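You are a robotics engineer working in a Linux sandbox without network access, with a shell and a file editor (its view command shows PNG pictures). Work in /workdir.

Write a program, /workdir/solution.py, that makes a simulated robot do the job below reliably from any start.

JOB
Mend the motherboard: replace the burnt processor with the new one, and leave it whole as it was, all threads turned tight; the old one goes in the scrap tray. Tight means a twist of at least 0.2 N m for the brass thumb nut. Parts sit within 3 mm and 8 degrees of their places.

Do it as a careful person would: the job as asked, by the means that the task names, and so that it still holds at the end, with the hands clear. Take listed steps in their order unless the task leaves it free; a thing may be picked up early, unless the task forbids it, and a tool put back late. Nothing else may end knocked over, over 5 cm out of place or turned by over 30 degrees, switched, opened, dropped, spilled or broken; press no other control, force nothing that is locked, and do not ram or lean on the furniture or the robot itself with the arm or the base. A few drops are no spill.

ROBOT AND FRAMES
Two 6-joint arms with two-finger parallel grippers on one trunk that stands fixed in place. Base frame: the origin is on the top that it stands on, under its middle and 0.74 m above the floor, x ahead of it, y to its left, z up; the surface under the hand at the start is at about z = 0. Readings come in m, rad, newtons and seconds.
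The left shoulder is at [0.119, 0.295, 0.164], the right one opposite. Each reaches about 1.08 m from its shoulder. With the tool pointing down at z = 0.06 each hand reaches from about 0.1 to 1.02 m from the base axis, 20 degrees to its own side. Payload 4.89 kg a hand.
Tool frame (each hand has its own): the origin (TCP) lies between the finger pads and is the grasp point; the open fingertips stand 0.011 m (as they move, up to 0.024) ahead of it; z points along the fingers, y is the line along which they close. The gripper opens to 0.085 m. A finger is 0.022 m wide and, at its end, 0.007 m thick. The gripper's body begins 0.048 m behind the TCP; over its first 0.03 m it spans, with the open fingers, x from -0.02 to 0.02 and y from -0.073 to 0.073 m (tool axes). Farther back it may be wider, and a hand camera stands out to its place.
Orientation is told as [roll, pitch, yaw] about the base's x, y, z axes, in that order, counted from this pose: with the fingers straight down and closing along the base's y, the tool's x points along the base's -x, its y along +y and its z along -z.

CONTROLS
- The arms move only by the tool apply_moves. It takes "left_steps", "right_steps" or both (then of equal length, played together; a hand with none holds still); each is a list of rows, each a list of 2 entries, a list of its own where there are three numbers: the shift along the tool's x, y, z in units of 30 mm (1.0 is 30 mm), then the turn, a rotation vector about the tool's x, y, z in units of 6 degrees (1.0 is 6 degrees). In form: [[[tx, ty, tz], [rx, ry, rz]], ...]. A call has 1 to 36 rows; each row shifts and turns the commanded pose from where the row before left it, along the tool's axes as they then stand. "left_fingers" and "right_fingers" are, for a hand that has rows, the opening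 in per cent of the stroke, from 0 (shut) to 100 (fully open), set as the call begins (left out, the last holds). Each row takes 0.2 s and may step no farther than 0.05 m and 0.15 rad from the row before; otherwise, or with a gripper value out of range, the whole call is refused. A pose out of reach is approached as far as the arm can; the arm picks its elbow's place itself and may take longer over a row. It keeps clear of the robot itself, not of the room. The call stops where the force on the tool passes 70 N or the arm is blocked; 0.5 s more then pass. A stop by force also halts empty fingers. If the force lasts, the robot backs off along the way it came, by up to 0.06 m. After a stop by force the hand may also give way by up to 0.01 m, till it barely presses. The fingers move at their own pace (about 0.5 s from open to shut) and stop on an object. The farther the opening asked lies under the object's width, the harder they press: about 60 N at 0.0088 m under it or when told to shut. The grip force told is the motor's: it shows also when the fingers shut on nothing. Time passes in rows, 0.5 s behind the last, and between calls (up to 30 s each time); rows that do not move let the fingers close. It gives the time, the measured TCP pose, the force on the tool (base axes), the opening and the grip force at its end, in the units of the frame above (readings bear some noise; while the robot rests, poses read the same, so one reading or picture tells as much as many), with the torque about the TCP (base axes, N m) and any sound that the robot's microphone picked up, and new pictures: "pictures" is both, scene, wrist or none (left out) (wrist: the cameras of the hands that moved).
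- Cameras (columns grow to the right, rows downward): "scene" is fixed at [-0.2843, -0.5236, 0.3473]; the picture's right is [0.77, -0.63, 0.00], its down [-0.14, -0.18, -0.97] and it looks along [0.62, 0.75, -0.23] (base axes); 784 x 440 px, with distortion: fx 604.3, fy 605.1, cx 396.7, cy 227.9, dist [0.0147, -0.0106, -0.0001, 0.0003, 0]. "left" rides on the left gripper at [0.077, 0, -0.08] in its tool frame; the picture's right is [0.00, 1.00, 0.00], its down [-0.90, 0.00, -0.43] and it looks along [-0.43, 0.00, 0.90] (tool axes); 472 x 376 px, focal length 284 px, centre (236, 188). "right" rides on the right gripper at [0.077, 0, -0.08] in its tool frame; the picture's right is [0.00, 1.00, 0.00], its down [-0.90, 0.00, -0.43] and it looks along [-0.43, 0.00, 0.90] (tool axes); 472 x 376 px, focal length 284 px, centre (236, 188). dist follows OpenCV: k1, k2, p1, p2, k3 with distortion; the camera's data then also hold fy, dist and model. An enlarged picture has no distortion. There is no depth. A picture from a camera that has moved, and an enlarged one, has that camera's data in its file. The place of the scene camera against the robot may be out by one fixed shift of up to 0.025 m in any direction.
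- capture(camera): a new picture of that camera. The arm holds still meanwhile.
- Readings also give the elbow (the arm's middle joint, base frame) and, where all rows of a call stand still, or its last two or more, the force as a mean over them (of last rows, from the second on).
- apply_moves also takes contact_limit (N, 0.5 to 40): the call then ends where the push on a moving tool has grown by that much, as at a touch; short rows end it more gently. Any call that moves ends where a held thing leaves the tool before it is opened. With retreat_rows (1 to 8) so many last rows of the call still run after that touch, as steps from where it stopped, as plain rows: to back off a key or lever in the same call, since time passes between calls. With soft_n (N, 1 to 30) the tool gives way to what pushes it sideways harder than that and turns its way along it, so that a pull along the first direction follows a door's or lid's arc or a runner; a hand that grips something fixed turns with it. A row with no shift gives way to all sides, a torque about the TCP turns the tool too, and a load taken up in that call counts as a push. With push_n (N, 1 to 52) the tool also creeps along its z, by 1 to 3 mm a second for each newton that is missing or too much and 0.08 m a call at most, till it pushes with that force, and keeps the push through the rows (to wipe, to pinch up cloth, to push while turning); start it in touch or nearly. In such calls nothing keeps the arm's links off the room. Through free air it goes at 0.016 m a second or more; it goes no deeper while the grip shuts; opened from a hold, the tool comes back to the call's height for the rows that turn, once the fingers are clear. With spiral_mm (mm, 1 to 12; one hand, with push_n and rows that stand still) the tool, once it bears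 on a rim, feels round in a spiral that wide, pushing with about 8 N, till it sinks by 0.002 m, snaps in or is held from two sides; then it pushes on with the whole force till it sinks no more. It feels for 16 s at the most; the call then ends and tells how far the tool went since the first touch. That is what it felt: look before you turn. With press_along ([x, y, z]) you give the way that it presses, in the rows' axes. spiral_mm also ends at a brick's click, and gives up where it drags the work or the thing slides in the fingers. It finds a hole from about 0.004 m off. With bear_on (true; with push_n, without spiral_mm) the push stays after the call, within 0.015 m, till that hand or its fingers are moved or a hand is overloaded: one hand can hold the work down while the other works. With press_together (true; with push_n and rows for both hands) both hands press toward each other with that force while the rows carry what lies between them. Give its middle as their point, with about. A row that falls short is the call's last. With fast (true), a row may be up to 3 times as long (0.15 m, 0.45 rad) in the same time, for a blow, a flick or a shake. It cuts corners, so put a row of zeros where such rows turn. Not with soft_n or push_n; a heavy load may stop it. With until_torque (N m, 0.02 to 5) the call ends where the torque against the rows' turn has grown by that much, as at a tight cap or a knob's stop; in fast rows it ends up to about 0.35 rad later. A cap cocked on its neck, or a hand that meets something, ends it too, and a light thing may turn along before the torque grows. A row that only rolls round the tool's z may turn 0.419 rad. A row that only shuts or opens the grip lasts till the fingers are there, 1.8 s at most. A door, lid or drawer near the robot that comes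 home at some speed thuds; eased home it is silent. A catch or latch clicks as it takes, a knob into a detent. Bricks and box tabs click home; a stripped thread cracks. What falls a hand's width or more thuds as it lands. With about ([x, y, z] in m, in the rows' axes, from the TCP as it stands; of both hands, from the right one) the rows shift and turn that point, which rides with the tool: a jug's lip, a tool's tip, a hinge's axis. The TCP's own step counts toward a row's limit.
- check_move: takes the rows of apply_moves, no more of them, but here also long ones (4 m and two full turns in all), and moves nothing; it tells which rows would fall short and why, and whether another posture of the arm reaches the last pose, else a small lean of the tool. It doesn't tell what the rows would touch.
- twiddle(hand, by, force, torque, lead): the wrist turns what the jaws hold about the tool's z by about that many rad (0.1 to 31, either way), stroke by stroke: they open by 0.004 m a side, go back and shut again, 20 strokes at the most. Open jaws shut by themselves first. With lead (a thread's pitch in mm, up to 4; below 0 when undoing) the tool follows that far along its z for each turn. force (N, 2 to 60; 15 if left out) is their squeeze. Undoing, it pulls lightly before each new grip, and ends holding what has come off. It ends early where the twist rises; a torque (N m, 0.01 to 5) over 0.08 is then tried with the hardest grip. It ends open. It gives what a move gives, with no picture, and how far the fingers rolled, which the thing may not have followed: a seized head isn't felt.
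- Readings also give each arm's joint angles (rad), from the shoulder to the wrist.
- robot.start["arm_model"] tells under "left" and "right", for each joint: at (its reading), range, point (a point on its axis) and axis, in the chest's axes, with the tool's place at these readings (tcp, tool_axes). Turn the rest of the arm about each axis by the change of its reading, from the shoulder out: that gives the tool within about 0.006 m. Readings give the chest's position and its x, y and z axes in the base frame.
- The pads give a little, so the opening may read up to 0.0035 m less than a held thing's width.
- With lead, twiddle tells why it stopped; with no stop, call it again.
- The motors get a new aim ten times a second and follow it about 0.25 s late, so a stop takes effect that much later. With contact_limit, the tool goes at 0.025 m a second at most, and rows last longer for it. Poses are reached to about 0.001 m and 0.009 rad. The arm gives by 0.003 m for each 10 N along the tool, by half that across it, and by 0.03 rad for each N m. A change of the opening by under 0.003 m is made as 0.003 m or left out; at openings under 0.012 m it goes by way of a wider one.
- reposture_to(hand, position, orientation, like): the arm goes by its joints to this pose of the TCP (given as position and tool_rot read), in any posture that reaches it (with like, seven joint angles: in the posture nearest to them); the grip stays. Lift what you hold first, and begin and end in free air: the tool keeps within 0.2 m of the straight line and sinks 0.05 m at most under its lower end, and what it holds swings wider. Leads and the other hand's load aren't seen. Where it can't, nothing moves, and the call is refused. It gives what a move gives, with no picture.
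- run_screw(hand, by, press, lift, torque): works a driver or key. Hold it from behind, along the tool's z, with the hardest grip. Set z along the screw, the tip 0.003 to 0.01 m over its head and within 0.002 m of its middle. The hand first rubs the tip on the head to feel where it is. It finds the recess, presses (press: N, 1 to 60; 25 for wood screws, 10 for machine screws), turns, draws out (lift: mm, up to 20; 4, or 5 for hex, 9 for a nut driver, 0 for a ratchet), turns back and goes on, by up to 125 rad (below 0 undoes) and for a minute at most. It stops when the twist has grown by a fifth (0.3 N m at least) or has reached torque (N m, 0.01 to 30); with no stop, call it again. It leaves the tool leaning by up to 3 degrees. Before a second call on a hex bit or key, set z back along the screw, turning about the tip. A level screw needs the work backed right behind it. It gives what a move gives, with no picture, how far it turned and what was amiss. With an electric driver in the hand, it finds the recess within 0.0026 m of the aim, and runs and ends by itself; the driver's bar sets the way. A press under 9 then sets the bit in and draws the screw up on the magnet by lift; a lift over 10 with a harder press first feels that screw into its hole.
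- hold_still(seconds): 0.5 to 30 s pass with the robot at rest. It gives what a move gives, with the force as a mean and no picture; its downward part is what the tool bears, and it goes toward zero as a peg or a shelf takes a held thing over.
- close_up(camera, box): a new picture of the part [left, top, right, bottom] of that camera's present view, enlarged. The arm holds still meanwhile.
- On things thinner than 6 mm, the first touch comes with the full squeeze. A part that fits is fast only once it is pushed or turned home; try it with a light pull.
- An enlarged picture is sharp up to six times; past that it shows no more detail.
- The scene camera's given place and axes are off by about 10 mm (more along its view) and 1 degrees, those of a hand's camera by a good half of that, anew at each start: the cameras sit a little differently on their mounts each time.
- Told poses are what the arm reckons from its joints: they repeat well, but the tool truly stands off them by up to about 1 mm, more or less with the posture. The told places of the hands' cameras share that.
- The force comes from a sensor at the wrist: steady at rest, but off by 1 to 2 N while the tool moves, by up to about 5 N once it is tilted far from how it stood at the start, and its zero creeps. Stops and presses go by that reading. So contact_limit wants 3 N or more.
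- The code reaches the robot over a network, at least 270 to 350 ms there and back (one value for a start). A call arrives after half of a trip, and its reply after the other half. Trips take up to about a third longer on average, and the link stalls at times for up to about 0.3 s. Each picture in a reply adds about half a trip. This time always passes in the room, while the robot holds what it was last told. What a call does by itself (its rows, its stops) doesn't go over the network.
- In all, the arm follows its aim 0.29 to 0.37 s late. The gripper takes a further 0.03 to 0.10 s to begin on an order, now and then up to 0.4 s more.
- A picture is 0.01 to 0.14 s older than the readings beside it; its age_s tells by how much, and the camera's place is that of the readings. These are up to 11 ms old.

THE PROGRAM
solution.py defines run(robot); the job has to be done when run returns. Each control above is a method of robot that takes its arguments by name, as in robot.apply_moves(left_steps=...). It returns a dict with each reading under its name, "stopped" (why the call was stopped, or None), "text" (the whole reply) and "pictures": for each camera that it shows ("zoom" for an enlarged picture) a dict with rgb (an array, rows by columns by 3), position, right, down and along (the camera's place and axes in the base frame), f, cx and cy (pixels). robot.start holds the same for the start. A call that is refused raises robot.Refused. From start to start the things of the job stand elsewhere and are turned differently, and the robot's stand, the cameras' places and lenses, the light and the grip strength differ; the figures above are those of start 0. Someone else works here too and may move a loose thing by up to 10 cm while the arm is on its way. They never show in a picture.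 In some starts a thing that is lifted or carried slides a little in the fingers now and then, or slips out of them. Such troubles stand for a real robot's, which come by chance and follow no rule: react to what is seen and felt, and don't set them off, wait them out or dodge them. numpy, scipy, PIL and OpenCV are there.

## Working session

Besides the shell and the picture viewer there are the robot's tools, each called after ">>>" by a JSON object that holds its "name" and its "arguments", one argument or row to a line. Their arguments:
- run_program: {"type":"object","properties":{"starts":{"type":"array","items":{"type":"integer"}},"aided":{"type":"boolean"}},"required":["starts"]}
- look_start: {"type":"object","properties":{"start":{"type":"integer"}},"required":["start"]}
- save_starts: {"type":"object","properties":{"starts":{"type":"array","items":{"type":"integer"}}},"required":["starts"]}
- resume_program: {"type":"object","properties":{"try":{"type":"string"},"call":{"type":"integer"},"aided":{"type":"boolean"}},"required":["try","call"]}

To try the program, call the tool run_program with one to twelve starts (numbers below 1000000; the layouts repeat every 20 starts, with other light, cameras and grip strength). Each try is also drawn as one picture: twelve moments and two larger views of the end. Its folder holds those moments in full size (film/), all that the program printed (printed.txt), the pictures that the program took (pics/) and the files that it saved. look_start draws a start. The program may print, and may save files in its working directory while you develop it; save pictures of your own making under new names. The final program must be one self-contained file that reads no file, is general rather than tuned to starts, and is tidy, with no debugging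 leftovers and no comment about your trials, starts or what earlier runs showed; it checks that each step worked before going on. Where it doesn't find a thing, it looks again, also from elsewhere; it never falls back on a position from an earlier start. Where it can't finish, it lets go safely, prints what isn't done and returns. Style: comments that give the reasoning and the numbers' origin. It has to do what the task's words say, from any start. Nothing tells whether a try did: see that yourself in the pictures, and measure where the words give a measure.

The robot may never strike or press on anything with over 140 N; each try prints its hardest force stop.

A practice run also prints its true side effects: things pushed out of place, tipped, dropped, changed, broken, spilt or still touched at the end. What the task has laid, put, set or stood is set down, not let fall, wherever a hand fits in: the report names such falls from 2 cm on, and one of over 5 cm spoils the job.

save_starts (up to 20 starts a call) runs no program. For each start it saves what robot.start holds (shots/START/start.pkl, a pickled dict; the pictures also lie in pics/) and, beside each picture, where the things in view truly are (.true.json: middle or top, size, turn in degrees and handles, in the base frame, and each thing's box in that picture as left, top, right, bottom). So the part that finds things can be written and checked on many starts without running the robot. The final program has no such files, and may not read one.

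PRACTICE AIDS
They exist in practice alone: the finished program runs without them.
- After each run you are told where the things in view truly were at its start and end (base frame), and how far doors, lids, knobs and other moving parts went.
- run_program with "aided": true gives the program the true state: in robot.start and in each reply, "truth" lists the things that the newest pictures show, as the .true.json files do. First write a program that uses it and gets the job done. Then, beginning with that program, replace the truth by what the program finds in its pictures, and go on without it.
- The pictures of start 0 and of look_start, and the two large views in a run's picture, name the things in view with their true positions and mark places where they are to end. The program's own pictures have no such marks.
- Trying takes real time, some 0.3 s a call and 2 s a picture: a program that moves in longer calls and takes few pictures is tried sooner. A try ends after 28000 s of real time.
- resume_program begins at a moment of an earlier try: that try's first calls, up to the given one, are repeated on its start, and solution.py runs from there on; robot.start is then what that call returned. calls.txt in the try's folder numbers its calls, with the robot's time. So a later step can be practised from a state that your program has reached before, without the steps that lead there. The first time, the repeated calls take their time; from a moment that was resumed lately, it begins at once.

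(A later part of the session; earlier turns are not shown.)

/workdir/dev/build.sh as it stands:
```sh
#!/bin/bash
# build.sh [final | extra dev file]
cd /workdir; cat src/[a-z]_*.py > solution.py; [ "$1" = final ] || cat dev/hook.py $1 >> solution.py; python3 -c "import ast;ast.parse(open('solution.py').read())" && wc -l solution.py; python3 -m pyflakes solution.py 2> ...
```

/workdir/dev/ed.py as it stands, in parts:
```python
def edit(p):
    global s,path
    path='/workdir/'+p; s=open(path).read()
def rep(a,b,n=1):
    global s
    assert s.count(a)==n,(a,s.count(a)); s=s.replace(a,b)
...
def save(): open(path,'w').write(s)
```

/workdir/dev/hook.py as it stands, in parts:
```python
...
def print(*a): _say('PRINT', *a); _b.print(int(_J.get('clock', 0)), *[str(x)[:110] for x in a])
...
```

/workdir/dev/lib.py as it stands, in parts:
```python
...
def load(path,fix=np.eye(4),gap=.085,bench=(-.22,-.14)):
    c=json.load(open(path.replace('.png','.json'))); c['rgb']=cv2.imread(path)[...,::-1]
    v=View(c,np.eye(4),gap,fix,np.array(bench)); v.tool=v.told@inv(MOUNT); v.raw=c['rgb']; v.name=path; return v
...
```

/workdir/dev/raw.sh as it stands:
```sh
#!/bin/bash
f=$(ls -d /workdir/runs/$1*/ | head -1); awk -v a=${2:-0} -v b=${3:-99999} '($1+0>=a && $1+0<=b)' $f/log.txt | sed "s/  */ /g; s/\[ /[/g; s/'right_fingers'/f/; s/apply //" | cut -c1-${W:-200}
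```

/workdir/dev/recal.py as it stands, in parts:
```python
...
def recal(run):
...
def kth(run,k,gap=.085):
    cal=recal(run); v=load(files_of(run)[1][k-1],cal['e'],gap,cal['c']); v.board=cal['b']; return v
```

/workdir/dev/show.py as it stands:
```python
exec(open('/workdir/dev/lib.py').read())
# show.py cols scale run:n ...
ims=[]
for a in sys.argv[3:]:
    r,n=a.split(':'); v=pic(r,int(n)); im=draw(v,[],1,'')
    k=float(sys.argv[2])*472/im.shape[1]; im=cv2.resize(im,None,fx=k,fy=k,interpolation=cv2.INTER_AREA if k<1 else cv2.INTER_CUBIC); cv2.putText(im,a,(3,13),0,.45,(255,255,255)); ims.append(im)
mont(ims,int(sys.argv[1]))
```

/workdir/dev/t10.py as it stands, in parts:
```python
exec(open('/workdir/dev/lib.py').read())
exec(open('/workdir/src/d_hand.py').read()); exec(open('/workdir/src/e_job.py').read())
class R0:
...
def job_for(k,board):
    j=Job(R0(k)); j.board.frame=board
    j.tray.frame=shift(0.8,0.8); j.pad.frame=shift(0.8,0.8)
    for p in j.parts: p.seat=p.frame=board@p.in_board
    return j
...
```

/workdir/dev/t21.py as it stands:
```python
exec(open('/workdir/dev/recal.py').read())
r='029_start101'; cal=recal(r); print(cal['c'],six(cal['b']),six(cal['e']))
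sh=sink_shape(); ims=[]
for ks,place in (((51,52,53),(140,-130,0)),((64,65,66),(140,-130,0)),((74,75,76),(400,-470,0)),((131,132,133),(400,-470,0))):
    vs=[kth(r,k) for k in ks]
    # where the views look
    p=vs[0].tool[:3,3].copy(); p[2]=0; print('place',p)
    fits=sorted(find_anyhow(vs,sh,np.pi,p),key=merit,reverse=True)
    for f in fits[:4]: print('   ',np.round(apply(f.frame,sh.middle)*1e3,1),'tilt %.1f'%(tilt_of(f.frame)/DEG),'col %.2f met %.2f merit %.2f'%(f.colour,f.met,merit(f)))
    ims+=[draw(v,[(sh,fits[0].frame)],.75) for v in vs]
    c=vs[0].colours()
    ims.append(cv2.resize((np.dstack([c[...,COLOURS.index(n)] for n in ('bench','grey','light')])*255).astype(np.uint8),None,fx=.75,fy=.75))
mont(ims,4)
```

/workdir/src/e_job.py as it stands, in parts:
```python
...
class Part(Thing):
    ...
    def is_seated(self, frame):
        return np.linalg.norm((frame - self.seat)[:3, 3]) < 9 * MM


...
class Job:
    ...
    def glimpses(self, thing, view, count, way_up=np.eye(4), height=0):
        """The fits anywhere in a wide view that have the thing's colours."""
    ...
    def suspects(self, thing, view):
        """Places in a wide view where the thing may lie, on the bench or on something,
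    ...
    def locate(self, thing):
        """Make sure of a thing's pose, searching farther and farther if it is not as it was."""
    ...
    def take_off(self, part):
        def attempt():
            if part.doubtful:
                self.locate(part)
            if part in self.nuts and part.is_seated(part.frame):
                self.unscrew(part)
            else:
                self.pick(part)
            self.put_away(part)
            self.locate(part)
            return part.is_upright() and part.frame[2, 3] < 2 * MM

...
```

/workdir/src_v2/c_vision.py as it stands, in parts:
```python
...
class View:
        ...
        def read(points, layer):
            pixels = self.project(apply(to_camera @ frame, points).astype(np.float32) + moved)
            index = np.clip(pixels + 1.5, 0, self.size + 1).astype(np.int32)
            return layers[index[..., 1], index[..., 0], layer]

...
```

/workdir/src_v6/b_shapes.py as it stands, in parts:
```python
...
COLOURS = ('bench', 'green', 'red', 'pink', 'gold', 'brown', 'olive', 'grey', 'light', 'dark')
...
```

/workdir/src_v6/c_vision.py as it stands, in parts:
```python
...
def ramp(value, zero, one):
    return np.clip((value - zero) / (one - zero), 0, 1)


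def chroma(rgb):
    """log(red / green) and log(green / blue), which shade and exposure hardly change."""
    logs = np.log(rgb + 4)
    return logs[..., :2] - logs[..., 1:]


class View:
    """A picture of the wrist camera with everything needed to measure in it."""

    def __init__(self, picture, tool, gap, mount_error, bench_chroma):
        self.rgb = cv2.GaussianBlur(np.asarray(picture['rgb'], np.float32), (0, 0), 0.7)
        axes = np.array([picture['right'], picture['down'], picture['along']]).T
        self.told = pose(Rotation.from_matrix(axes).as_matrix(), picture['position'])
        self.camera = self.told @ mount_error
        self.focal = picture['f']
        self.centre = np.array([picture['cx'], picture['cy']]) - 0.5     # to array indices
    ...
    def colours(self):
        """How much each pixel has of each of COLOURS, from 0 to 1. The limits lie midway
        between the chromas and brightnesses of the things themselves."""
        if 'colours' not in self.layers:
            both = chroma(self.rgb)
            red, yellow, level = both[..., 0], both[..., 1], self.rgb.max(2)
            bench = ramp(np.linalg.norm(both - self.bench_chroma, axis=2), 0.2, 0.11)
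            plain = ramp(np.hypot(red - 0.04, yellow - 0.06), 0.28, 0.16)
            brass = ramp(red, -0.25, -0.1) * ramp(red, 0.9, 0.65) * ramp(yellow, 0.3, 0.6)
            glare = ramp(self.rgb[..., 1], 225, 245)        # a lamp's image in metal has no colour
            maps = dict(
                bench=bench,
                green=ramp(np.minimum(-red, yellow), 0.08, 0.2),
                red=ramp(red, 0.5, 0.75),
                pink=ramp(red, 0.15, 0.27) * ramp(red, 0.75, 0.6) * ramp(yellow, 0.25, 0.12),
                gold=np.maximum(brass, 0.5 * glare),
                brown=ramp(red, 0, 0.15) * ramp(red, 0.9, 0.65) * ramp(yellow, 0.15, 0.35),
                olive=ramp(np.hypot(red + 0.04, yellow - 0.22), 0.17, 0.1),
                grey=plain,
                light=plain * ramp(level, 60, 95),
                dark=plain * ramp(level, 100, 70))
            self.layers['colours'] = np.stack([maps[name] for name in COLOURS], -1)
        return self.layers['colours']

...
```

```bash
cd /workdir; python3 - <<'E'
exec(open('/workdir/dev/ed.py').read())
edit('src/c_vision.py')
rep('''class View:
''','''BLUE_MAT = np.array([-0.22, -0.14])     # the bench's chroma under the usual light


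class View:
''')
rep('''        """How much each pixel has of each of COLOURS, from 0 to 1. The limits lie midway
        between the chromas and brightnesses of the things themselves."""''','''        """How much each pixel has of each of COLOURS, from 0 to 1. The limits lie midway
        between the chromas and brightnesses of the things themselves. A colour cast shifts
        all chromas alike, so the bench serves as the white balance."""''')
rep('''            both = chroma(self.rgb)
            red, yellow, level = both[..., 0], both[..., 1], self.rgb.max(2)
            bench = ramp(np.linalg.norm(both - self.bench_chroma, axis=2), 0.2, 0.11)
''','''            both, level = chroma(self.rgb), self.rgb.max(2)
            red, yellow = np.moveaxis(both - np.clip(self.bench_chroma - BLUE_MAT, -0.18, 0.18), 2, 0)
            bench = ramp(np.linalg.norm(both - self.bench_chroma, axis=2), 0.2, 0.11)
''')
save()
E
python3 dev/t21.py; cat > dev/t23.py <<'E'
exec(open('/workdir/dev/lib.py').read())
out=[]
for k in range(200,300):
    s=pickle.load(open('/workdir/shots/%d/start.pkl'%k,'rb')); im=np.asarray(s['pictures']['right']['rgb'],np.float32)
    g=cv2.GaussianBlur(im,(0,0),1.5); c=chroma(g); m=np.array([-.22,-.14])
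    for _ in range(6): sel=np.linalg.norm(c-m,axis=2)<.12; m=c[sel].mean(0)
    sel=ndimage.binary_erosion(sel,iterations=6); gr=im[...,1]
    noise=(gr-cv2.GaussianBlur(gr,(0,0),1.5))[sel].std()
    # sharpness: finger edges
    sub=gr[250:]; a=np.hypot(*np.gradient(cv2.GaussianBlur(sub,(0,0),.5))); b=np.hypot(*np.gradient(cv2.GaussianBlur(sub,(0,0),2))); top=b>np.percentile(b,99.3)
    out.append([k,*m,np.median(g[sel].max(1)),noise,a[top].mean()/b[top].mean(),sel.mean()])
o=np.array(out); np.set_printoptions(precision=2)
for n,c in (('red',1),('yellow',2),('level',3),('noise',4),('sharp',5)):
    i=np.argsort(o[:,c]); print(n,'low',[(int(r[0]),round(r[c],2)) for r in o[i[:4]].tolist()],'median %.2f'%np.median(o[:,c]),'high',[(int(r[0]),round(r[c],2)) for r in o[i[-4:]].tolist()])
E
python3 dev/t23.py
```

```text
[-0.1154 -0.0622] [164.57  50.47   0.  ] [0.   0.   0.04] [ 3.56 -2.43  3.18] [ 0.14 -0.14 -0.69]
place [ 0.1253 -0.1316  0.    ]
    [ 134.3 -138.2   12.4] tilt 180.0 col 0.91 met 0.78 merit 1.24
    [ 134.3 -138.3   12.3] tilt 180.0 col 0.91 met 0.78 merit 1.23
    [ 134.1 -138.4   12.4] tilt 180.0 col 0.92 met 0.56 merit 1.01
    [ 134.1 -138.4   12.4] tilt 180.0 col 0.92 met 0.55 merit 1.01
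place [ 0.1348 -0.1384  0.    ]
    [ 134.1 -138.2   12.4] tilt 180.0 col 0.83 met 0.78 merit 1.19
    [ 134.1 -138.2   12.4] tilt 180.0 col 0.83 met 0.78 merit 1.19
    [ 134.1 -138.2   12.4] tilt 179.3 col 0.83 met 0.75 merit 1.16
    [ 134.1 -138.5   12.8] tilt 179.1 col 0.82 met 0.64 merit 1.05
place [ 0.3719 -0.4689  0.    ]
    [ 369.6 -469.3   25.8] tilt 90.0 col 0.87 met 0.63 merit 1.07
    [ 369.6 -469.1   24.5] tilt 89.9 col 0.85 met 0.63 merit 1.05
    [ 369.6 -469.1   25.7] tilt 89.6 col 0.84 met 0.60 merit 1.02
    [ 369.7 -469.2   25.3] tilt 90.1 col 0.87 met 0.56 merit 1.00
place [ 0.3805 -0.4701  0.    ]
    [ 380.  -471.2   13.5] tilt 0.0 col 0.97 met 0.88 merit 1.37
    [ 380.  -471.2   13.5] tilt 0.0 col 0.97 met 0.88 merit 1.36
    [ 380.  -471.2   13.5] tilt 0.0 col 0.97 met 0.88 merit 1.36
    [ 380.  -471.2   13.5] tilt 0.0 col 0.97 met 0.88 merit 1.36
red low [(217, -0.33), (261, -0.32), (265, -0.3), (240, -0.3)] median -0.23 high [(282, -0.17), (273, -0.17), (293, -0.16), (276, -0.15)]
yellow low [(211, -0.23), (217, -0.22), (269, -0.21), (233, -0.21)] median -0.14 high [(293, -0.08), (201, -0.08), (298, -0.08), (276, -0.06)]
level low [(295, 70.19), (201, 79.14), (275, 80.73), (298, 80.85)] median 103.85 high [(250, 126.8), (269, 128.41), (227, 129.52), (254, 129.95)]
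noise low [(249, 0.59), (238, 0.61), (281, 0.63), (289, 0.64)] median 0.96 high [(296, 2.11), (231, 2.11), (288, 2.16), (203, 2.21)]
sharp low [(220, 1.72), (249, 1.77), (236, 1.78), (289, 1.79)] median 2.23 high [(250, 2.65), (234, 2.68), (297, 2.7), (257, 2.74)]
```

```bash
cd /workdir; cat > dev/t24.py <<'E'
exec(open('/workdir/dev/recal.py').read())
r='029_start101'; cal=recal(r)
j=job_for(1,cal['b']); j.bench.clearance=np.ones(len(j.bench.cells))
for k in (27,40,50,54,67,77,123,127,134,138):
    v=kth(r,k); t=time.process_time()
    fits=[fit for way_up,h in product(j.sink.shape.ways_up,(0,.025)) for fit in j.glimpses(j.sink,v,4,way_up,h)]
    fits.sort(key=merit,reverse=True)
    print(k,[ (np.round(p*1e3).astype(int).tolist()) for p in j.suspects(j.sink,v)],[(round(f.colour,2),round(f.met,2)) for f in fits[:3]],'t %.0f'%(time.process_time()-t))
E
python3 dev/t24.py | sed 's/np.float64//g;s/np.float32//g'; cat runs/02[5-8]*/log.txt | grep "INSPECT\|Looking" | awk '/Looking/{printf "\n"; printf "%s ", $6} /INSPECT/{for(i=1;i<=NF;i++) if($i=="True"||$i=="False"){printf "%s ", substr($i,1,1);break}}' | sort | uniq -c | sort -k1 -n -r | head -50
```

```text
27 [[134, -138, 0], [77, -98, 0], [244, 27, 0]] [((0.65), (0.81)), ((0.64), (0.81)), ((0.77), (0.51))] t 25
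40 [[251, 37, 0], [251, 64, 0], [245, 75, 25]] [((0.68), (0.62)), ((0.72), (0.5)), ((0.8), (0.43))] t 26
50 [[134, -138, 0], [152, -155, 0], [248, 17, 0]] [((0.89), (0.95)), ((0.89), (0.95)), ((0.93), (0.75))] t 26
54 [[134, -139, 0], [146, -151, 0], [244, 19, 0]] [((0.88), (0.6)), ((0.93), (0.51)), ((0.88), (0.52))] t 25
67 [[371, -468, 0], [368, -279, 0], [448, -159, 25]] [((0.97), (0.67)), ((0.92), (0.65)), ((1.0), (0.59))] t 24
77 [[354, -459, 0], [394, -279, 0], [468, -158, 25]] [((0.93), (0.26)), ((0.78), (0.32)), ((0.75), (0.29))] t 23
123 [[364, -467, 25], [350, -286, 25], [644, -611, 25]] [((1.0), (0.43)), ((0.96), (0.45)), ((0.98), (0.41))] t 27
127 [[380, -470, 0], [378, -300, 25]] [((0.79), (0.89)), ((0.79), (0.89)), ((0.82), (0.83))] t 23
134 [[379, -460, 0], [470, -102, 0], [385, -289, 0]] [((0.56), (0.51)), ((0.59), (0.48)), ((0.62), (0.46))] t 24
138 [[379, -471, 0], [415, -489, 25], [392, -490, 0]] [((0.97), (0.65)), ((0.97), (0.65)), ((0.86), (0.67))] t 23
     11 new T 
      3 fan. T 
      2 second T 
      2 heat T 
      2 burnt T 
      1 second 
      1 fan. F F F F F F F F F F F F F F F F F F T 
      1 clamp T 
      1 
```

```bash
cd /workdir; cat dev/drops.py; cat dev/lg.sh; python3 - <<'E'
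exec(open('/workdir/dev/ed.py').read())
edit('src/e_job.py')
rep('''            if part.doubtful:
                self.locate(part)
            if part in self.nuts and part.is_seated(part.frame):
''','''            if part in self.nuts and part.doubtful:     # it may have slid back onto its stud
                self.locate(part)
            if part in self.nuts and part.is_seated(part.frame):
''')
save()
E
```

```text
# drop what is carried, at random places on the way
_drop = {'count': {}, 'P': 0.35, 'MAX': 1}
_travel = Job.travel
def _travel2(self, goal, gap=None):
    hand, part = self.hand, self.hand.load
    rng = _drop.setdefault('rng', np.random.default_rng(int(abs(self.eye.mount_error[0, 3]) * 1e5) + 1000 * _drop.get('SALT', 0)))
    if part and _drop['count'].get(part.name, 0) < _drop['MAX'] and rng.random() < _drop['P']:
        path = next(filter(hand.can_follow, self.ways(goal, None)), None)
        if path is not None:
            _drop['count'][part.name] = _drop['count'].get(part.name, 0) + 1
            near = [k for k, T in enumerate(path) if self.relief(0.01).under(T[:3, 3]) > 0]
            k = rng.choice(near) if near and rng.random() < 0.7 else rng.integers(len(path))
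            hand.follow(path[:k + 1]); _say('  PRINT DROP', part.name, _six(hand.tool @ part.grip))
            hand.release(hand.gap + 0.006); raise Dropped
    return _travel(self, goal, gap)
Job.travel = _travel2
#!/bin/bash
# lg.sh rundir [from to]: the log without single calls
f=$(ls -d /workdir/runs/$1*/ | head -1); grep -v '^ *[0-9.]* *#\|find pic\|check:' $f/log.txt | awk -v a=${2:-0} -v b=${3:-99999} '($1+0>=a && $1+0<=b)' | sed 's/  */ /g; s/\[ /[/g' | cut -c1-${W:-190}
```

```bash
cd /workdir; sed -i "s/'MAX': 1}/'MAX': 1, 'SALT': 3}/" dev/drops.py; dev/build.sh; python3 dev/mock.py 4 | tail -1; dev/build.sh dev/drops.py
```

```text
2112 solution.py
766 done 766.800000000017
2128 solution.py
```

>>> {"name": "run_program", "arguments": {
  "starts": [217,276,295,203,220,234],
  "aided": true
}}

```text
start 217: the program ran to its end; ended at 1594 s after 872 calls; force stops 0; side effects: none; picture: runs/035_start217/film.png
truly, at the start (base frame, m): new processor middle [0.104, 0.0, 0.019], turned -71.0 degrees; heat sink middle [0.165, 0.15, 0.044], turned -90.0 degrees; clamp bar middle [0.165, 0.15, 0.06], turned -90.0 degrees; brass thumb nut middle [0.165, 0.2, 0.073], turned -90.0 degrees; brass thumb nut middle [0.165, 0.1, 0.073], turned -90.0 degrees; cooling fan middle [0.165, 0.15, 0.083], turned -90.0 degrees; scrap tray inside top [0.25, -0.12, 0.004], turned -90.0 degrees; cooler leaflet middle [0.496, 0.034, 0.133], turned -95.0 degrees
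truly, at the end (base frame, m): heat sink middle [0.165, 0.15, 0.045], turned -91.0 degrees; clamp bar middle [0.165, 0.15, 0.06], turned -91.0 degrees; brass thumb nut middle [0.165, 0.2, 0.073], turned -34.0 degrees; brass thumb nut middle [0.165, 0.1, 0.073], turned 144.0 degrees; cooling fan middle [0.165, 0.15, 0.083], turned -90.0 degrees; burnt processor middle [0.249, -0.12, 0.007], turned 180.0 degrees; scrap tray inside top [0.25, -0.12, 0.004], turned -90.0 degrees; scrap tray middle [0.25, -0.12, 0.013], turned -90.0 degrees; pink pad middle [0.104, 0.0, 0.008], turned -71.0 degrees; cooler leaflet middle [0.496, 0.034, 0.133], turned -95.0 degrees
80 The fan has slipped out of the fingers.
81 Looking for the fan.
176 Looking for the fan.
519 The heat sink has slipped out of the fingers.
521 Looking for the heat sink.
591 Looking for the heat sink.
701 The burnt processor has slipped out of the fingers.
709 Looking for the burnt processor.
1151 Looking for the second thumb nut.
1212 The second thumb nut has slipped out of the fingers.
1213 Looking for the second thumb nut.
1590 The motherboard is mended.

start 276: the program ran to its end; ended at 1417 s after 757 calls; force stops 0; side effects: none; picture: runs/035_start276/film.png
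truly, at the start (base frame, m): new processor middle [0.04, -0.11, 0.019], turned -118.0 degrees; heat sink middle [0.165, 0.1, 0.044], turned -90.0 degrees; clamp bar middle [0.165, 0.1, 0.06], turned -90.0 degrees; brass thumb nut middle [0.165, 0.15, 0.073], turned -90.0 degrees; brass thumb nut middle [0.165, 0.05, 0.073], turned -90.0 degrees; cooling fan middle [0.165, 0.1, 0.083], turned -90.0 degrees; scrap tray inside top [0.25, -0.17, 0.004], turned -90.0 degrees; cooler leaflet middle [0.488, 0.101, 0.133], turned -102.0 degrees
truly, at the end (base frame, m): heat sink middle [0.165, 0.1, 0.045], turned -90.0 degrees; clamp bar middle [0.165, 0.1, 0.06], turned -90.0 degrees; brass thumb nut middle [0.165, 0.15, 0.073], turned 45.0 degrees; brass thumb nut middle [0.165, 0.05, 0.073], turned 137.0 degrees; cooling fan middle [0.165, 0.1, 0.083], turned -90.0 degrees; burnt processor middle [0.25, -0.171, 0.007], turned 180.0 degrees; scrap tray inside top [0.25, -0.17, 0.004], turned -90.0 degrees; scrap tray middle [0.25, -0.17, 0.013], turned -90.0 degrees; pink pad middle [0.04, -0.11, 0.008], turned -118.0 degrees; cooler leaflet middle [0.488, 0.101, 0.133], turned -102.0 degrees
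80 The fan has slipped out of the fingers.
81 Looking for the fan.
235 Looking for the fan.
545 The clamp bar has slipped out of the fingers.
547 Looking for the clamp bar.
975 Looking for the second thumb nut.
997 Looking for the second thumb nut.
1030 Looking for the second thumb nut.
1060 Looking for the second thumb nut.
1412 The motherboard is mended.

start 295: the program ran to its end; ended at 953 s after 487 calls; force stops 0; side effects: pc cpu is still touched; picture: runs/035_start295/film.png
truly, at the start (base frame, m): new processor middle [0.119, -0.067, 0.019], turned -64.0 degrees; heat sink middle [0.165, 0.15, 0.044], turned -90.0 degrees; clamp bar middle [0.165, 0.15, 0.06], turned -90.0 degrees; brass thumb nut middle [0.165, 0.2, 0.073], turned -90.0 degrees; brass thumb nut middle [0.165, 0.1, 0.073], turned -90.0 degrees; cooling fan middle [0.165, 0.15, 0.083], turned -90.0 degrees; scrap tray inside top [0.25, -0.12, 0.004], turned -90.0 degrees; cooler leaflet middle [0.497, 0.076, 0.133], turned -106.0 degrees
truly, at the end (base frame, m): new processor middle [0.115, -0.012, 0.018], turned -69.0 degrees; heat sink middle [0.381, -0.391, 0.013], turned -123.0 degrees; clamp bar middle [0.51, -0.28, 0.005], turned -90.0 degrees; brass thumb nut middle [0.401, -0.25, 0.008], turned -26.0 degrees; brass thumb nut middle [0.191, -0.001, 0.008], turned 67.0 degrees; cooling fan middle [0.29, -0.261, 0.015], turned -90.0 degrees; burnt processor middle [0.25, -0.119, 0.007], turned -180.0 degrees; scrap tray inside top [0.25, -0.12, 0.004], turned -90.0 degrees; pink pad middle [0.119, -0.068, 0.008], turned -63.0 degrees; scrap tray middle [0.25, -0.12, 0.013], turned -90.0 degrees; cooler leaflet middle [0.497, 0.076, 0.133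], turned -106.0 degrees
387 The heat sink has slipped out of the fingers.
388 Looking for the heat sink.
449 Looking for the heat sink.
536 Looking for the heat sink.
642 The burnt processor has slipped out of the fingers.
648 Looking for the burnt processor.
744 Looking for the burnt processor.
794 The burnt processor has slipped out of the fingers.
807 Looking for the burnt processor.
902 The new processor has slipped out of the fingers.
903 Looking for the new processor.
952 Stopped: no room to put the new processor down. Not done: the new processor put on; the heat sink put on; the

start 203: the program ran to its end; ended at 1421 s after 722 calls; force stops 0; side effects: none; picture: runs/035_start203/film.png
truly, at the start (base frame, m): new processor middle [0.068, -0.111, 0.019], turned -93.0 degrees; heat sink middle [0.165, 0.05, 0.044], turned -90.0 degrees; clamp bar middle [0.165, 0.05, 0.06], turned -90.0 degrees; brass thumb nut middle [0.165, 0.1, 0.073], turned -90.0 degrees; brass thumb nut middle [0.165, 0.0, 0.073], turned -90.0 degrees; cooling fan middle [0.165, 0.05, 0.083], turned -90.0 degrees; scrap tray inside top [0.25, -0.22, 0.004], turned -90.0 degrees; cooler leaflet middle [0.506, -0.055, 0.133], turned -100.0 degrees
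truly, at the end (base frame, m): new processor middle [0.237, -0.24, 0.007], turned 91.0 degrees; heat sink middle [0.46, -0.401, 0.013], turned -90.0 degrees; brass thumb nut middle [0.26, -0.101, 0.008], turned -137.0 degrees; brass thumb nut middle [0.17, -0.101, 0.008], turned 71.0 degrees; cooling fan middle [0.25, 0.23, 0.015], turned -90.0 degrees; burnt processor middle [0.244, -0.2, 0.007], turned -179.0 degrees; scrap tray inside top [0.25, -0.219, 0.004], turned -90.0 degrees
294 The second thumb nut has slipped out of the fingers.
295 Looking for the second thumb nut.
398 The clamp bar has slipped out of the fingers.
400 Looking for the clamp bar.
451 Looking for the clamp bar.
574 Looking for the burnt processor.
681 The new processor has slipped out of the fingers.
682 Looking for the new processor.
731 Looking for the new processor.
774 Looking for the new processor.
1415 Stopped: cannot find the new processor. Not done: the new processor put on; the heat sink put on; the clamp ba

start 220: the program ran to its end; ended at 1101 s after 594 calls; force stops 0; side effects: none; picture: runs/035_start220/film.png
truly, at the start (base frame, m): new processor middle [0.105, -0.071, 0.019], turned -55.0 degrees; heat sink middle [0.165, 0.15, 0.044], turned -90.0 degrees; clamp bar middle [0.165, 0.15, 0.06], turned -90.0 degrees; brass thumb nut middle [0.165, 0.2, 0.073], turned -90.0 degrees; brass thumb nut middle [0.165, 0.1, 0.073], turned -90.0 degrees; cooling fan middle [0.165, 0.15, 0.083], turned -90.0 degrees; cooler leaflet middle [0.414, 0.262, 0.133], turned -86.0 degrees
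truly, at the end (base frame, m): heat sink middle [0.41, -0.199, 0.013], turned -90.0 degrees; clamp bar middle [0.29, -0.26, 0.005], turned -133.0 degrees; burnt processor middle [0.164, 0.155, 0.029], turned -41.0 degrees; cooler leaflet middle [0.414, 0.262, 0.133], turned -86.0 degrees
189 The first thumb nut has slipped out of the fingers.
191 Looking for the first thumb nut.
365 The second thumb nut has slipped out of the fingers.
367 Looking for the second thumb nut.
466 The clamp bar has slipped out of the fingers.
468 Looking for the clamp bar.
526 Looking for the clamp bar.
641 The burnt processor has slipped out of the fingers.
648 Looking for the burnt processor.
695 Looking for the burnt processor.
740 Looking for the burnt processor.
786 Looking for the burnt processor.
832 Looking for the burnt processor.
876 Looking for the burnt processor.
920 Looking for the burnt processor.
964 Looking for the burnt processor.
1009 Looking for the burnt processor.
1054 Looking for the burnt processor.
1097 Stopped: cannot grip the burnt processor. Not done: the burnt processor laid in the scrap tray; the new proces

start 234: the program ran to its end; ended at 1160 s after 602 calls; force stops 0; side effects: pc cpu is still touched; picture: runs/035_start234/film.png
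truly, at the start (base frame, m): new processor middle [0.035, -0.174, 0.019], turned -67.0 degrees; heat sink middle [0.165, 0.05, 0.044], turned -90.0 degrees; clamp bar middle [0.165, 0.05, 0.06], turned -90.0 degrees; brass thumb nut middle [0.165, 0.1, 0.073], turned -90.0 degrees; brass thumb nut middle [0.165, 0.0, 0.073], turned -90.0 degrees; cooling fan middle [0.165, 0.05, 0.083], turned -90.0 degrees; scrap tray inside top [0.25, -0.22, 0.004], turned -90.0 degrees; cooler leaflet middle [0.484, 0.078, 0.133], turned -78.0 degrees
truly, at the end (base frame, m): 
345 The clamp bar has slipped out of the fingers.
346 Looking for the clamp bar.
410 Looking for the clamp bar.
541 The burnt processor has slipped out of the fingers.
547 Looking for the burnt processor.
612 Looking for the burnt processor.
712 The new processor has slipped out of the fingers.
714 Looking for the new processor.
788 Looking for the new processor.
861 Looking for the new processor.
1107 Looking for the new processor.
1159 Stopped: no room to put the new processor down. Not done: the new processor put on; the heat sink put on; the
```

```bash
cd /workdir; echo ==295; dev/lg.sh 035_start295 885 960; echo ==234; dev/lg.sh 035_start234 700 1200 | cut -c1-200; grep "check:" runs/035_start295/log.txt | tail -40 | cut -c1-150 | sort | uniq -c | sort -rn | head
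```

```text
==295
 888.5 SIGHT new processor True [118.3 -67. 16.2][-0.2 -0. 26.2] T [119 -67 19] y-64.0 t0
 895.9 GRIP new processor [118.4 -67.7 16.2][0. -0. 26.] in tool [0.7 0.1 20.2] T [118 -67 19] y-64.0 t0
 898.2 OFFER new processor
 900.9 PRINT DROP new processor [115.6 -13.9 28.4][0.1 -0. 20.4]
 902.2 PRINT The new processor has slipped out of the fingers.
 903.8 PICK new processor
 903.8 LOCATE new processor
 903.8 PRINT Looking for the new processor.
 907.7 SUSPECTS pic 467 [[116, -12, 0], [165, 150, 25], [121, 151, 25]] T [116 -12 6] y-69.0 t9
 930.4 INSPECT new processor True at [116. -12. -0.] pic 479 best mid [115.2 -12.2 6. ] tilt 10 col 0.77 met 0.70 t 4 took mid [115. -12. 6.] tilt 10 T [116 -12 6] y-69.0 t9
 930.4 SET_RIGHT new processor
 952.8 FREE_PLACE new processor
 952.8 PRINT Stopped: no room to put the new processor down. Not done: the new processor put on; the heat sink put on; the clamp bar put on; the first thumb nut screwed on; the second thumb 
 952.8 WITHDRAW 
 952.8 FREE_PLACE new processor
==234
 703.7 GRIP new processor [35.3 -174.1 16. ][0. -0. 23.1] in tool [0.4 -0. 19.8] T 
 706.2 OFFER new processor
 711.4 PRINT DROP new processor [127.9 -24.5 108.7][-0.2 -0.4 7.5]
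 712.8 PRINT The new processor has slipped out of the fingers.
 714.4 PICK new processor
 714.4 LOCATE new processor
 714.4 PRINT Looking for the new processor.
 717.9 SUSPECTS pic 387 [[164, 60, 0], [125, 45, 25]] T 
 741.0 INSPECT new processor False at [164. 60. -0.] pic 399 best mid [164.7 50.3 23.3] tilt 0 col 0.57 met 0.78 t 5 T 
 767.8 INSPECT new processor True at [125. 45. 25.] pic 411 best mid [151.8 52.4 31.8] tilt 60 col 0.68 met 0.62 t 5 took mid [157. 51. 41.] tilt 49 T 
 767.8 SET_RIGHT new processor
 767.8 DRAG_OUT new processor
 788.0 LOCATE new processor
 788.0 PRINT Looking for the new processor.
 791.9 SUSPECTS pic 421 [[164, 56, 0], [125, 54, 25], [123, 15, 25]] T 
 814.7 INSPECT new processor False at [164. 56. 0.] pic 433 best mid [164.8 50.4 23.4] tilt 0 col 0.58 met 0.79 t 5 T 
 841.5 INSPECT new processor True at [125. 54. 25.] pic 445 best mid [156.3 53.3 39.4] tilt 53 col 0.66 met 0.63 t 5 took mid [156. 53. 39.] tilt 53 T 
 841.5 SET_RIGHT new processor
 841.5 DRAG_OUT new processor
 861.6 LOCATE new processor
 861.6 PRINT Looking for the new processor.
 865.5 SUSPECTS pic 455 [[164, 50, 25], [118, 65, 0], [123, 15, 25]] T 
 887.9 INSPECT new processor False at [164. 50. 25.] pic 467 best mid [164.8 50.5 23.6] tilt 0 col 0.54 met 0.79 t 5 T 
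 914.7 INSPECT new processor False at [118. 65. -0.] pic 479 best mid [150. 53.2 34. ] tilt 60 col 0.65 met 0.55 t 4 T 
 941.1 INSPECT new processor False at [123. 15. 25.] pic 491 best mid [122.2 49.9 10.7] tilt 180 col 0.41 met 0.57 t 4 T 
 951.4 SUSPECTS pic 495 [[123, 115, 25], [364, 177, 25]] T 
 973.8 INSPECT new processor False at [123. 115. 25.] pic 507 best mid [134.7 115.5 15.4] tilt 180 col 0.30 met 0.54 t 4 T 
 992.0 INSPECT new processor False at [364. 177. 25.] pic 515 best mid [382.2 172.9 -19.9] tilt 48 col 0.26 met 0.52 t 3 T 
1003.5 SUSPECTS pic 525 [[164, 68, 0], [125, 49, 25], [122, 104, 25]] T 
1010.9 SUSPECTS pic 529 [[153, 65, 0], [114, 68, 0]] T 
1018.2 SUSPECTS pic 533 [[158, 76, 0], [139, -19, 25], [255, 67, 0]] T 
1042.9 INSPECT new processor False at [158. 76. -0.] pic 545 best mid [164.6 50.6 23.6] tilt 0 col 0.57 met 0.80 t 5 T 
1069.9 INSPECT new processor True at [139. -19. 25.] pic 557 best mid [141.2 -23.6 32.5] tilt 180 col 0.43 met 0.94 t 5 took mid [141. -24. 33.] tilt 180 T 
1069.9 SET_RIGHT new processor
1090.4 FREE_PLACE new processor
1090.4 PLACE [460. -380. 8.][-11. 179.7 0. ]
1090.4 SET_DOWN new processor
1107.8 LOCATE new processor
1107.8 PRINT Looking for the new processor.
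1113.5 SUSPECTS pic 577 [[461, -380, 0]] T 
1131.7 INSPECT new processor True at [461. -380. 0.] pic 589 best mid [460.7 -379.4 3.1] tilt 180 col 1.00 met 0.86 t 4 took mid [461. -379. 3.] tilt 180 T 
1131.7 SET_RIGHT new processor
1147.7 FREE_PLACE new processor
1147.7 PLACE [431.8 -457.7 21.1][76.8 -26.4 -31.4]
1147.7 SET_DOWN new processor
1155.3 PRINT no way to [444.4 -441.5 38.1][-31.7 64.9 45.3]
1155.3 FREE_PLACE new processor
1155.3 PLACE [421.8 -497.7 21.1][76.8 -26.3 -31.4]
1155.3 SET_DOWN new processor
1159.8 PRINT no way to [434.3 -481.5 38.1][-31.8 64.8 45.4]
1159.8 FREE_PLACE new processor
1159.8 PRINT Stopped: no room to put the new processor down. Not done: the new processor put on; the heat sink put on; the clamp bar put on; the first thumb nut screwed on; the second thumb 
1159.8 WITHDRAW 
1159.8 FREE_PLACE new processor
      1  752.7    check: right hand would fall short: row 14 (row 14: the arm would meet the robot's body; short by 0.037 m and 0.052 rad; no clear posture
```

```bash
cd /workdir; W=230 dev/raw.sh 035_start295 930 960; W=230 dev/raw.sh 035_start234 1131 1170; cat runs/035_start295/log.txt | grep -c check:
```

```text
 930.4 #478 35 {f: 100.0} [114.7 -12.1 109.9] [-0.2 0. 179.7] F [-1.6, -0.5, 1.1] Mz -0.01 gap 85.1 0.1 
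 930.4 #479 close_up [125, 97, 336, 266] 
 930.4 INSPECT new processor True at [116. -12. -0.] pic 479 best mid [115.2 -12.2 6. ] tilt 10 col 0.77 met 0.70 t 4 took mid [115. -12. 6.] tilt 10 T [116 -12 6] y-69.0 t9
 930.4 SET_RIGHT new processor
 943.9 #482 36 {f: 61.2} [115.3 -13.4 74.5] [1.5 -9.1 -46.7] F [-0.3, -0.7, 1.2] Mz 0.03 gap 52.4 0.1 
 946.0 #483 6 {f: 61.2} [114.2 -13.6 60.6] [2.1 -10. -69.1] F [-0.5, -1.8, 1.7] Mz 0.04 gap 52.4 0.0 
 947.4 #484 2 [114.3 -13.8 51.3] [2.1 -10. -69.1] F [-0.7, -0.6, 1.2] Mz 0.07 gap 52.4 0.1 
 949.7 #485 7 {'contact_limit': 5} [114.5 -13.9 26.7] [1.6 -9.8 -69. ] F [-0.3, -0.3, 2.1] Mz 0.01 gap 52.4 0.1 
 951.0 #486 1 {f: 35.3} [114.5 -13.9 26.8] [1.6 -9.8 -69. ] F [-0.2, -0.5, 2.5] Mz 0.02 gap 40.0 36.4 
 952.8 #487 4 [114.4 -13.4 38.7] [1.6 -9.8 -69. ] F [-0.2, -1.0, -0.1] Mz 0.02 gap 40.0 36.7 
 952.8 FREE_PLACE new processor
 952.8 PRINT Stopped: no room to put the new processor down. Not done: the new processor put on; the heat sink put on; the clamp bar put on; the first thumb nut screwed on; the second thumb nut screwed on; the thumb nuts turned ti
 952.8 WITHDRAW 
 952.8 FREE_PLACE new processor
1131.7 #588 15 {f: 100.0} [460.6 -380. 110. ] [-0.1 -0.1 -90. ] F [-0.6, -0.3, -0.4] Mz 0.0 gap 85.2 0.0 
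1131.7 #589 close_up [117, 79, 351, 265] 
1131.7 INSPECT new processor True at [461. -380. 0.] pic 589 best mid [460.7 -379.4 3.1] tilt 180 col 1.00 met 0.86 t 4 took mid [461. -379. 3.] tilt 180 T 
1131.7 SET_RIGHT new processor
1140.6 #592 13 {f: 61.2} [460.3 -377. 62. ] [0.2 -29.9 -83.1] F [-0.4, -1.4, -0.5] Mz 0.02 gap 52.4 0.1 
1142.0 #593 2 [460.7 -376.9 51.3] [0.2 -29.9 -83.1] F [-0.3, -1.6, -0.4] Mz 0.04 gap 52.4 0.1 
1144.2 #594 6 {'contact_limit': 5} [460.3 -376.6 26.2] [-0.5 -30.1 -82.7] F [-0.3, -1.4, -0.9] Mz 0.01 gap 52.4 0.0 
1145.9 #595 1 {f: 35.3} [460.3 -376.6 26.6] [-0.5 -30.1 -82.7] F [-0.5, -1.3, 0.2] Mz 0.02 gap 39.9 39.8 
1147.7 #596 4 [459.9 -376.6 38.1] [-0.5 -30. -82.7] F [-0.4, -1.3, -1.5] Mz 0.0 gap 39.9 39.8 
1147.7 FREE_PLACE new processor
1147.7 PLACE [431.8 -457.7 21.1][76.8 -26.4 -31.4]
1147.7 SET_DOWN new processor
1155.3 #599 29 [445.1 -441.3 45.5] [-0.2 0. 52.2] F [-0.4, -0.2, -0.6] Mz 0.01 gap 39.9 38.7 
1155.3 PRINT no way to [444.4 -441.5 38.1][-31.7 64.9 45.3]
1155.3 FREE_PLACE new processor
1155.3 PLACE [421.8 -497.7 21.1][76.8 -26.3 -31.4]
1155.3 SET_DOWN new processor
1159.8 #602 11 [434. -481.4 44.9] [-0.2 0. 52.2] F [-0.7, -0.4, -0.7] Mz 0.0 gap 39.9 39.1 
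1159.8 PRINT no way to [434.3 -481.5 38.1][-31.8 64.8 45.4]
1159.8 FREE_PLACE new processor
1159.8 PRINT Stopped: no room to put the new processor down. Not done: the new processor put on; the heat sink put on; the clamp bar put on; the first thumb nut screwed on; the second thumb nut screwed on; the thumb nuts turned ti
1159.8 WITHDRAW 
1159.8 FREE_PLACE new processor
1
```

```bash
cd /workdir; python3 - <<'E'
import cv2,numpy as np
ims=[cv2.imread('runs/035_start%d/map.png'%k) for k in (295,234,203,220,217,276)]
M=np.vstack([np.hstack([cv2.resize(i[::-1,::-1],None,fx=3,fy=3,interpolation=cv2.INTER_NEAREST) for i in ims[k:k+2]]) for k in (0,2,4)])
cv2.imwrite('pics/m.png',M)
E
```

```text
(no output)
```

View /workdir/pics/m.png

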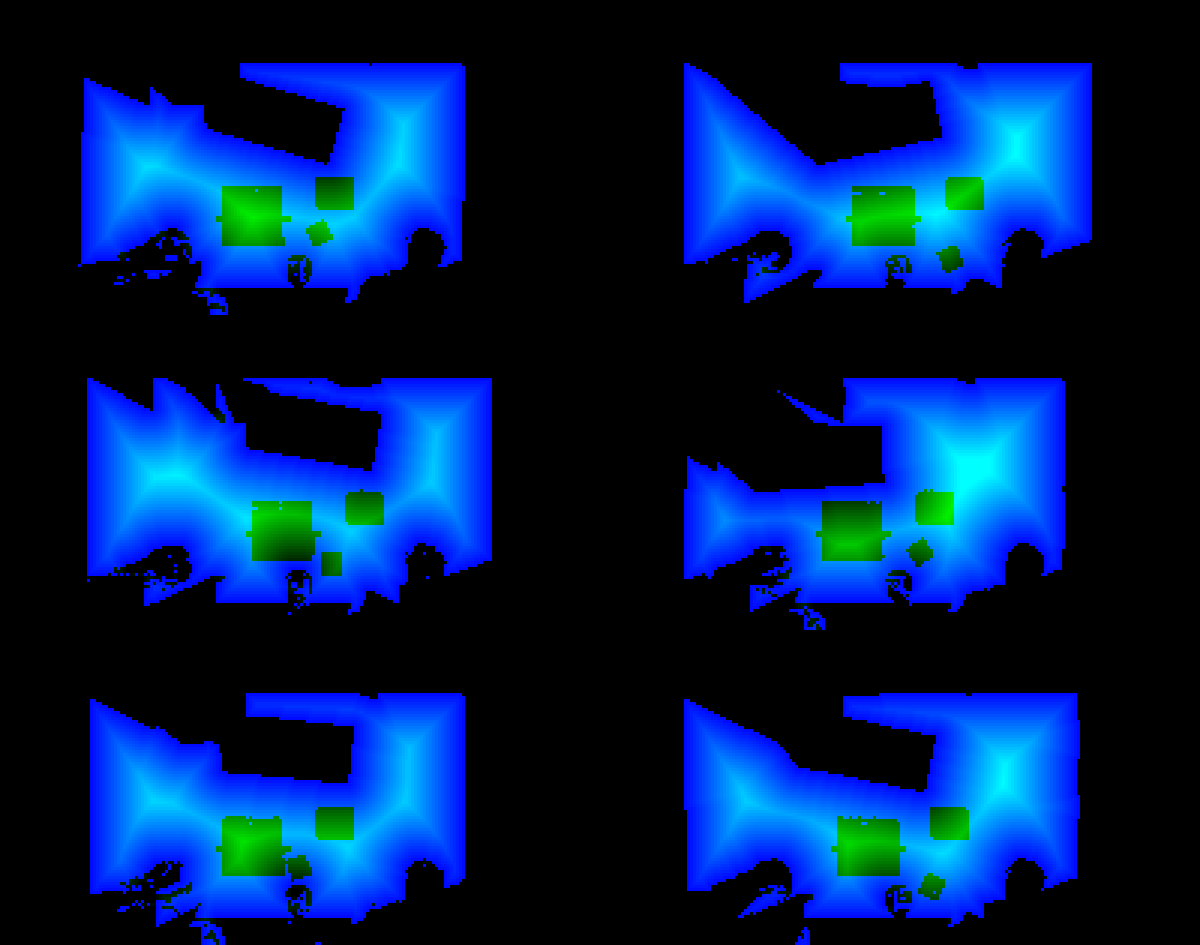

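```bash
cd /workdir; echo ==220; dev/lg.sh 035_start220 630 800; W=200 dev/raw.sh 035_start220 672 700; echo ==203; dev/lg.sh 035_start203 675 900 | cut -c1-200
```

```text
==220
 635.0 GRIP burnt processor [165.7 149.6 25.8][-0.1 -0. -0.7] in tool [-0. -0.6 19.5] T [165 150 29] y-90.0 t0
 640.2 PRINT DROP burnt processor [165.7 149.1 55.6][-0.1 -0. -0.7]
 641.9 PRINT The burnt processor has slipped out of the fingers.
 643.5 LOCATE scrap tray
 648.8 SIGHT scrap tray True [250.2 -120.3 0.1][-0.3 0.2 89.9] T [250 -120 13] y-90.0 t0
 648.8 PICK burnt processor
 648.8 LOCATE burnt processor
 648.8 PRINT Looking for the burnt processor.
 655.0 SUSPECTS pic 376 [[168, 156, 25]] T [167 155 31] y-33.0 t5
 677.3 INSPECT burnt processor True at [168. 156. 25.] pic 388 best mid [167.5 154.4 30.7] tilt 6 col 0.92 met 0.77 t 4 took mid [167. 154. 31.] tilt 6 T [167 155 31] y-33.0 t5
 677.3 SET_RIGHT burnt processor
 677.3 DRAG_OUT burnt processor
 695.9 LOCATE burnt processor
 695.9 PRINT Looking for the burnt processor.
 699.8 SUSPECTS pic 398 [[167, 158, 25]] T [166 157 30] y-34.0 t5
 722.2 INSPECT burnt processor True at [167. 158. 25.] pic 410 best mid [166.1 156.2 30.9] tilt 6 col 0.87 met 0.75 t 4 took mid [166. 156. 31.] tilt 6 T [166 157 30] y-34.0 t5
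 722.2 SET_RIGHT burnt processor
 722.2 DRAG_OUT burnt processor
 740.6 LOCATE burnt processor
 740.6 PRINT Looking for the burnt processor.
 744.5 SUSPECTS pic 420 [[167, 157, 25], [133, 64, 0]] T [166 157 30] y-35.0 t5
 767.0 INSPECT burnt processor True at [167. 157. 25.] pic 432 best mid [166.2 156.5 30.7] tilt 6 col 0.91 met 0.76 t 5 took mid [166. 156. 31.] tilt 6 T [166 157 30] y-35.0 t5
 767.0 SET_RIGHT burnt processor
 767.0 DRAG_OUT burnt processor
 786.3 LOCATE burnt processor
 786.3 PRINT Looking for the burnt processor.
 790.2 SUSPECTS pic 442 [[167, 158, 25]] T [166 157 30] y-36.0 t5
 677.3 #387 35 {f: 100.0} [168.2 155.5 140. ] [0. 0.4 179.9] F [0.2, 0.0, 0.2] Mz 0.01 gap 85.1 0.2 
 677.3 #388 close_up [121, 88, 342, 264] 
 677.3 INSPECT burnt processor True at [168. 156. 25.] pic 388 best mid [167.5 154.4 30.7] tilt 6 col 0.92 met 0.77 t 4 took mid [167. 154. 31.] tilt 6 T [167 155 31] y-33.0 t5
 677.3 SET_RIGHT burnt processor
 677.3 DRAG_OUT burnt processor
 688.4 #391 19 {f: 0.0} [166.9 154.8 71.9] [0.2 0.3 89.8] F [0.2, -0.4, -0.2] Mz 0.0 gap 0.0 40.3 
 691.4 #392 11 {'contact_limit': 5} [167.2 154.8 57.6] [0. -0.2 89.8] F [0.2, -0.2, 0.5] Mz 0.01 gap 0.0 39.7 >> stopped in row 11 (right hand): the force on the tool changed by as much as was asked; 
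 694.5 #393 11 {'push_n': 3} [152.6 166.9 56.2] [-1.8 0.8 89.2] F [31.1, -18.5, 4.5] Mz -0.21 gap 0.0 38.9 
 695.9 #394 2 [143.2 170.3 95.5] [-0.1 -0.1 89.8] F [0.0, -0.2, -0.6] Mz -0.02 gap 0.0 40.4 
 695.9 LOCATE burnt processor
 695.9 PRINT Looking for the burnt processor.
 699.8 #397 11 {f: 100.0} [150. 150. 250.3] [-0.1 -0.3 89.8] F [0.1, -0.1, -0.4] Mz -0.01 gap 84.7 0.1 
 699.8 #398 capture 
 699.8 SUSPECTS pic 398 [[167, 158, 25]] T [166 157 30] y-34.0 t5
==203
 679.6 PRINT DROP new processor [270.6 -269.6 47.9][-1.6 12.1 -158.7]
 681.3 PRINT The new processor has slipped out of the fingers.
 682.9 PICK new processor
 682.9 LOCATE new processor
 682.9 PRINT Looking for the new processor.
 690.5 SUSPECTS pic 384 [[276, -258, 0], [165, 50, 25], [128, 100, 25]] T [276 -259 7] y90.0 t0
 709.4 INSPECT new processor True at [276. -258. -0.] pic 396 best mid [275.7 -258.1 6.8] tilt 0 col 0.98 met 0.90 t 6 took mid [276. -258. 7.] tilt 0 T [276 -259 7] y90.0 t0
 709.4 SET_RIGHT new processor
 709.4 DRAG_OUT new processor
 731.1 LOCATE new processor
 731.1 PRINT Looking for the new processor.
 735.0 SUSPECTS pic 406 [[252, -242, 0], [124, 101, 25]] T [252 -243 7] y90.0 t0
 754.0 INSPECT new processor True at [252. -242. -0.] pic 418 best mid [251.7 -242.7 6.7] tilt 0 col 1.00 met 0.90 t 6 took mid [252. -243. 7.] tilt 0 T [252 -243 7] y90.0 t0
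 754.0 SET_RIGHT new processor
 754.0 DRAG_OUT new processor
 774.9 LOCATE new processor
 774.9 PRINT Looking for the new processor.
 778.7 SUSPECTS pic 428 [[237, -239, 0], [125, 101, 25]] T [237 -240 7] y91.0 t0
 801.7 INSPECT new processor False at [237. -239. -0.] pic 440 best mid [237.3 -239.9 6.6] tilt 0 col 1.00 met 0.89 t 6 T [237 -240 7] y91.0 t0
 830.1 INSPECT new processor False at [125. 101. 25.] pic 452 best mid [122.9 115.6 15.9] tilt 180 col 0.35 met 0.45 t 4 T [237 -240 7] y91.0 t0
 841.3 SUSPECTS pic 456 [[237, -237, 0]] T [237 -240 7] y91.0 t0
 849.9 SUSPECTS pic 460 [[165, 68, 0], [118, 12, 0], [125, 104, 25]] T [237 -240 7] y91.0 t0
 873.4 INSPECT new processor False at [165. 68. -0.] pic 472 best mid [164.9 50.6 23.9] tilt 0 col 0.56 met 0.73 t 5 T [237 -240 7] y91.0 t0
```

```bash
cd /workdir; python3 dev/show.py 3 1 035_start220:380 035_start220:384 035_start220:388 035_start203:396 035_start203:418 035_start203:440 035_start234:403 035_start234:407 035_start234:557
```

```text
(no output)
```

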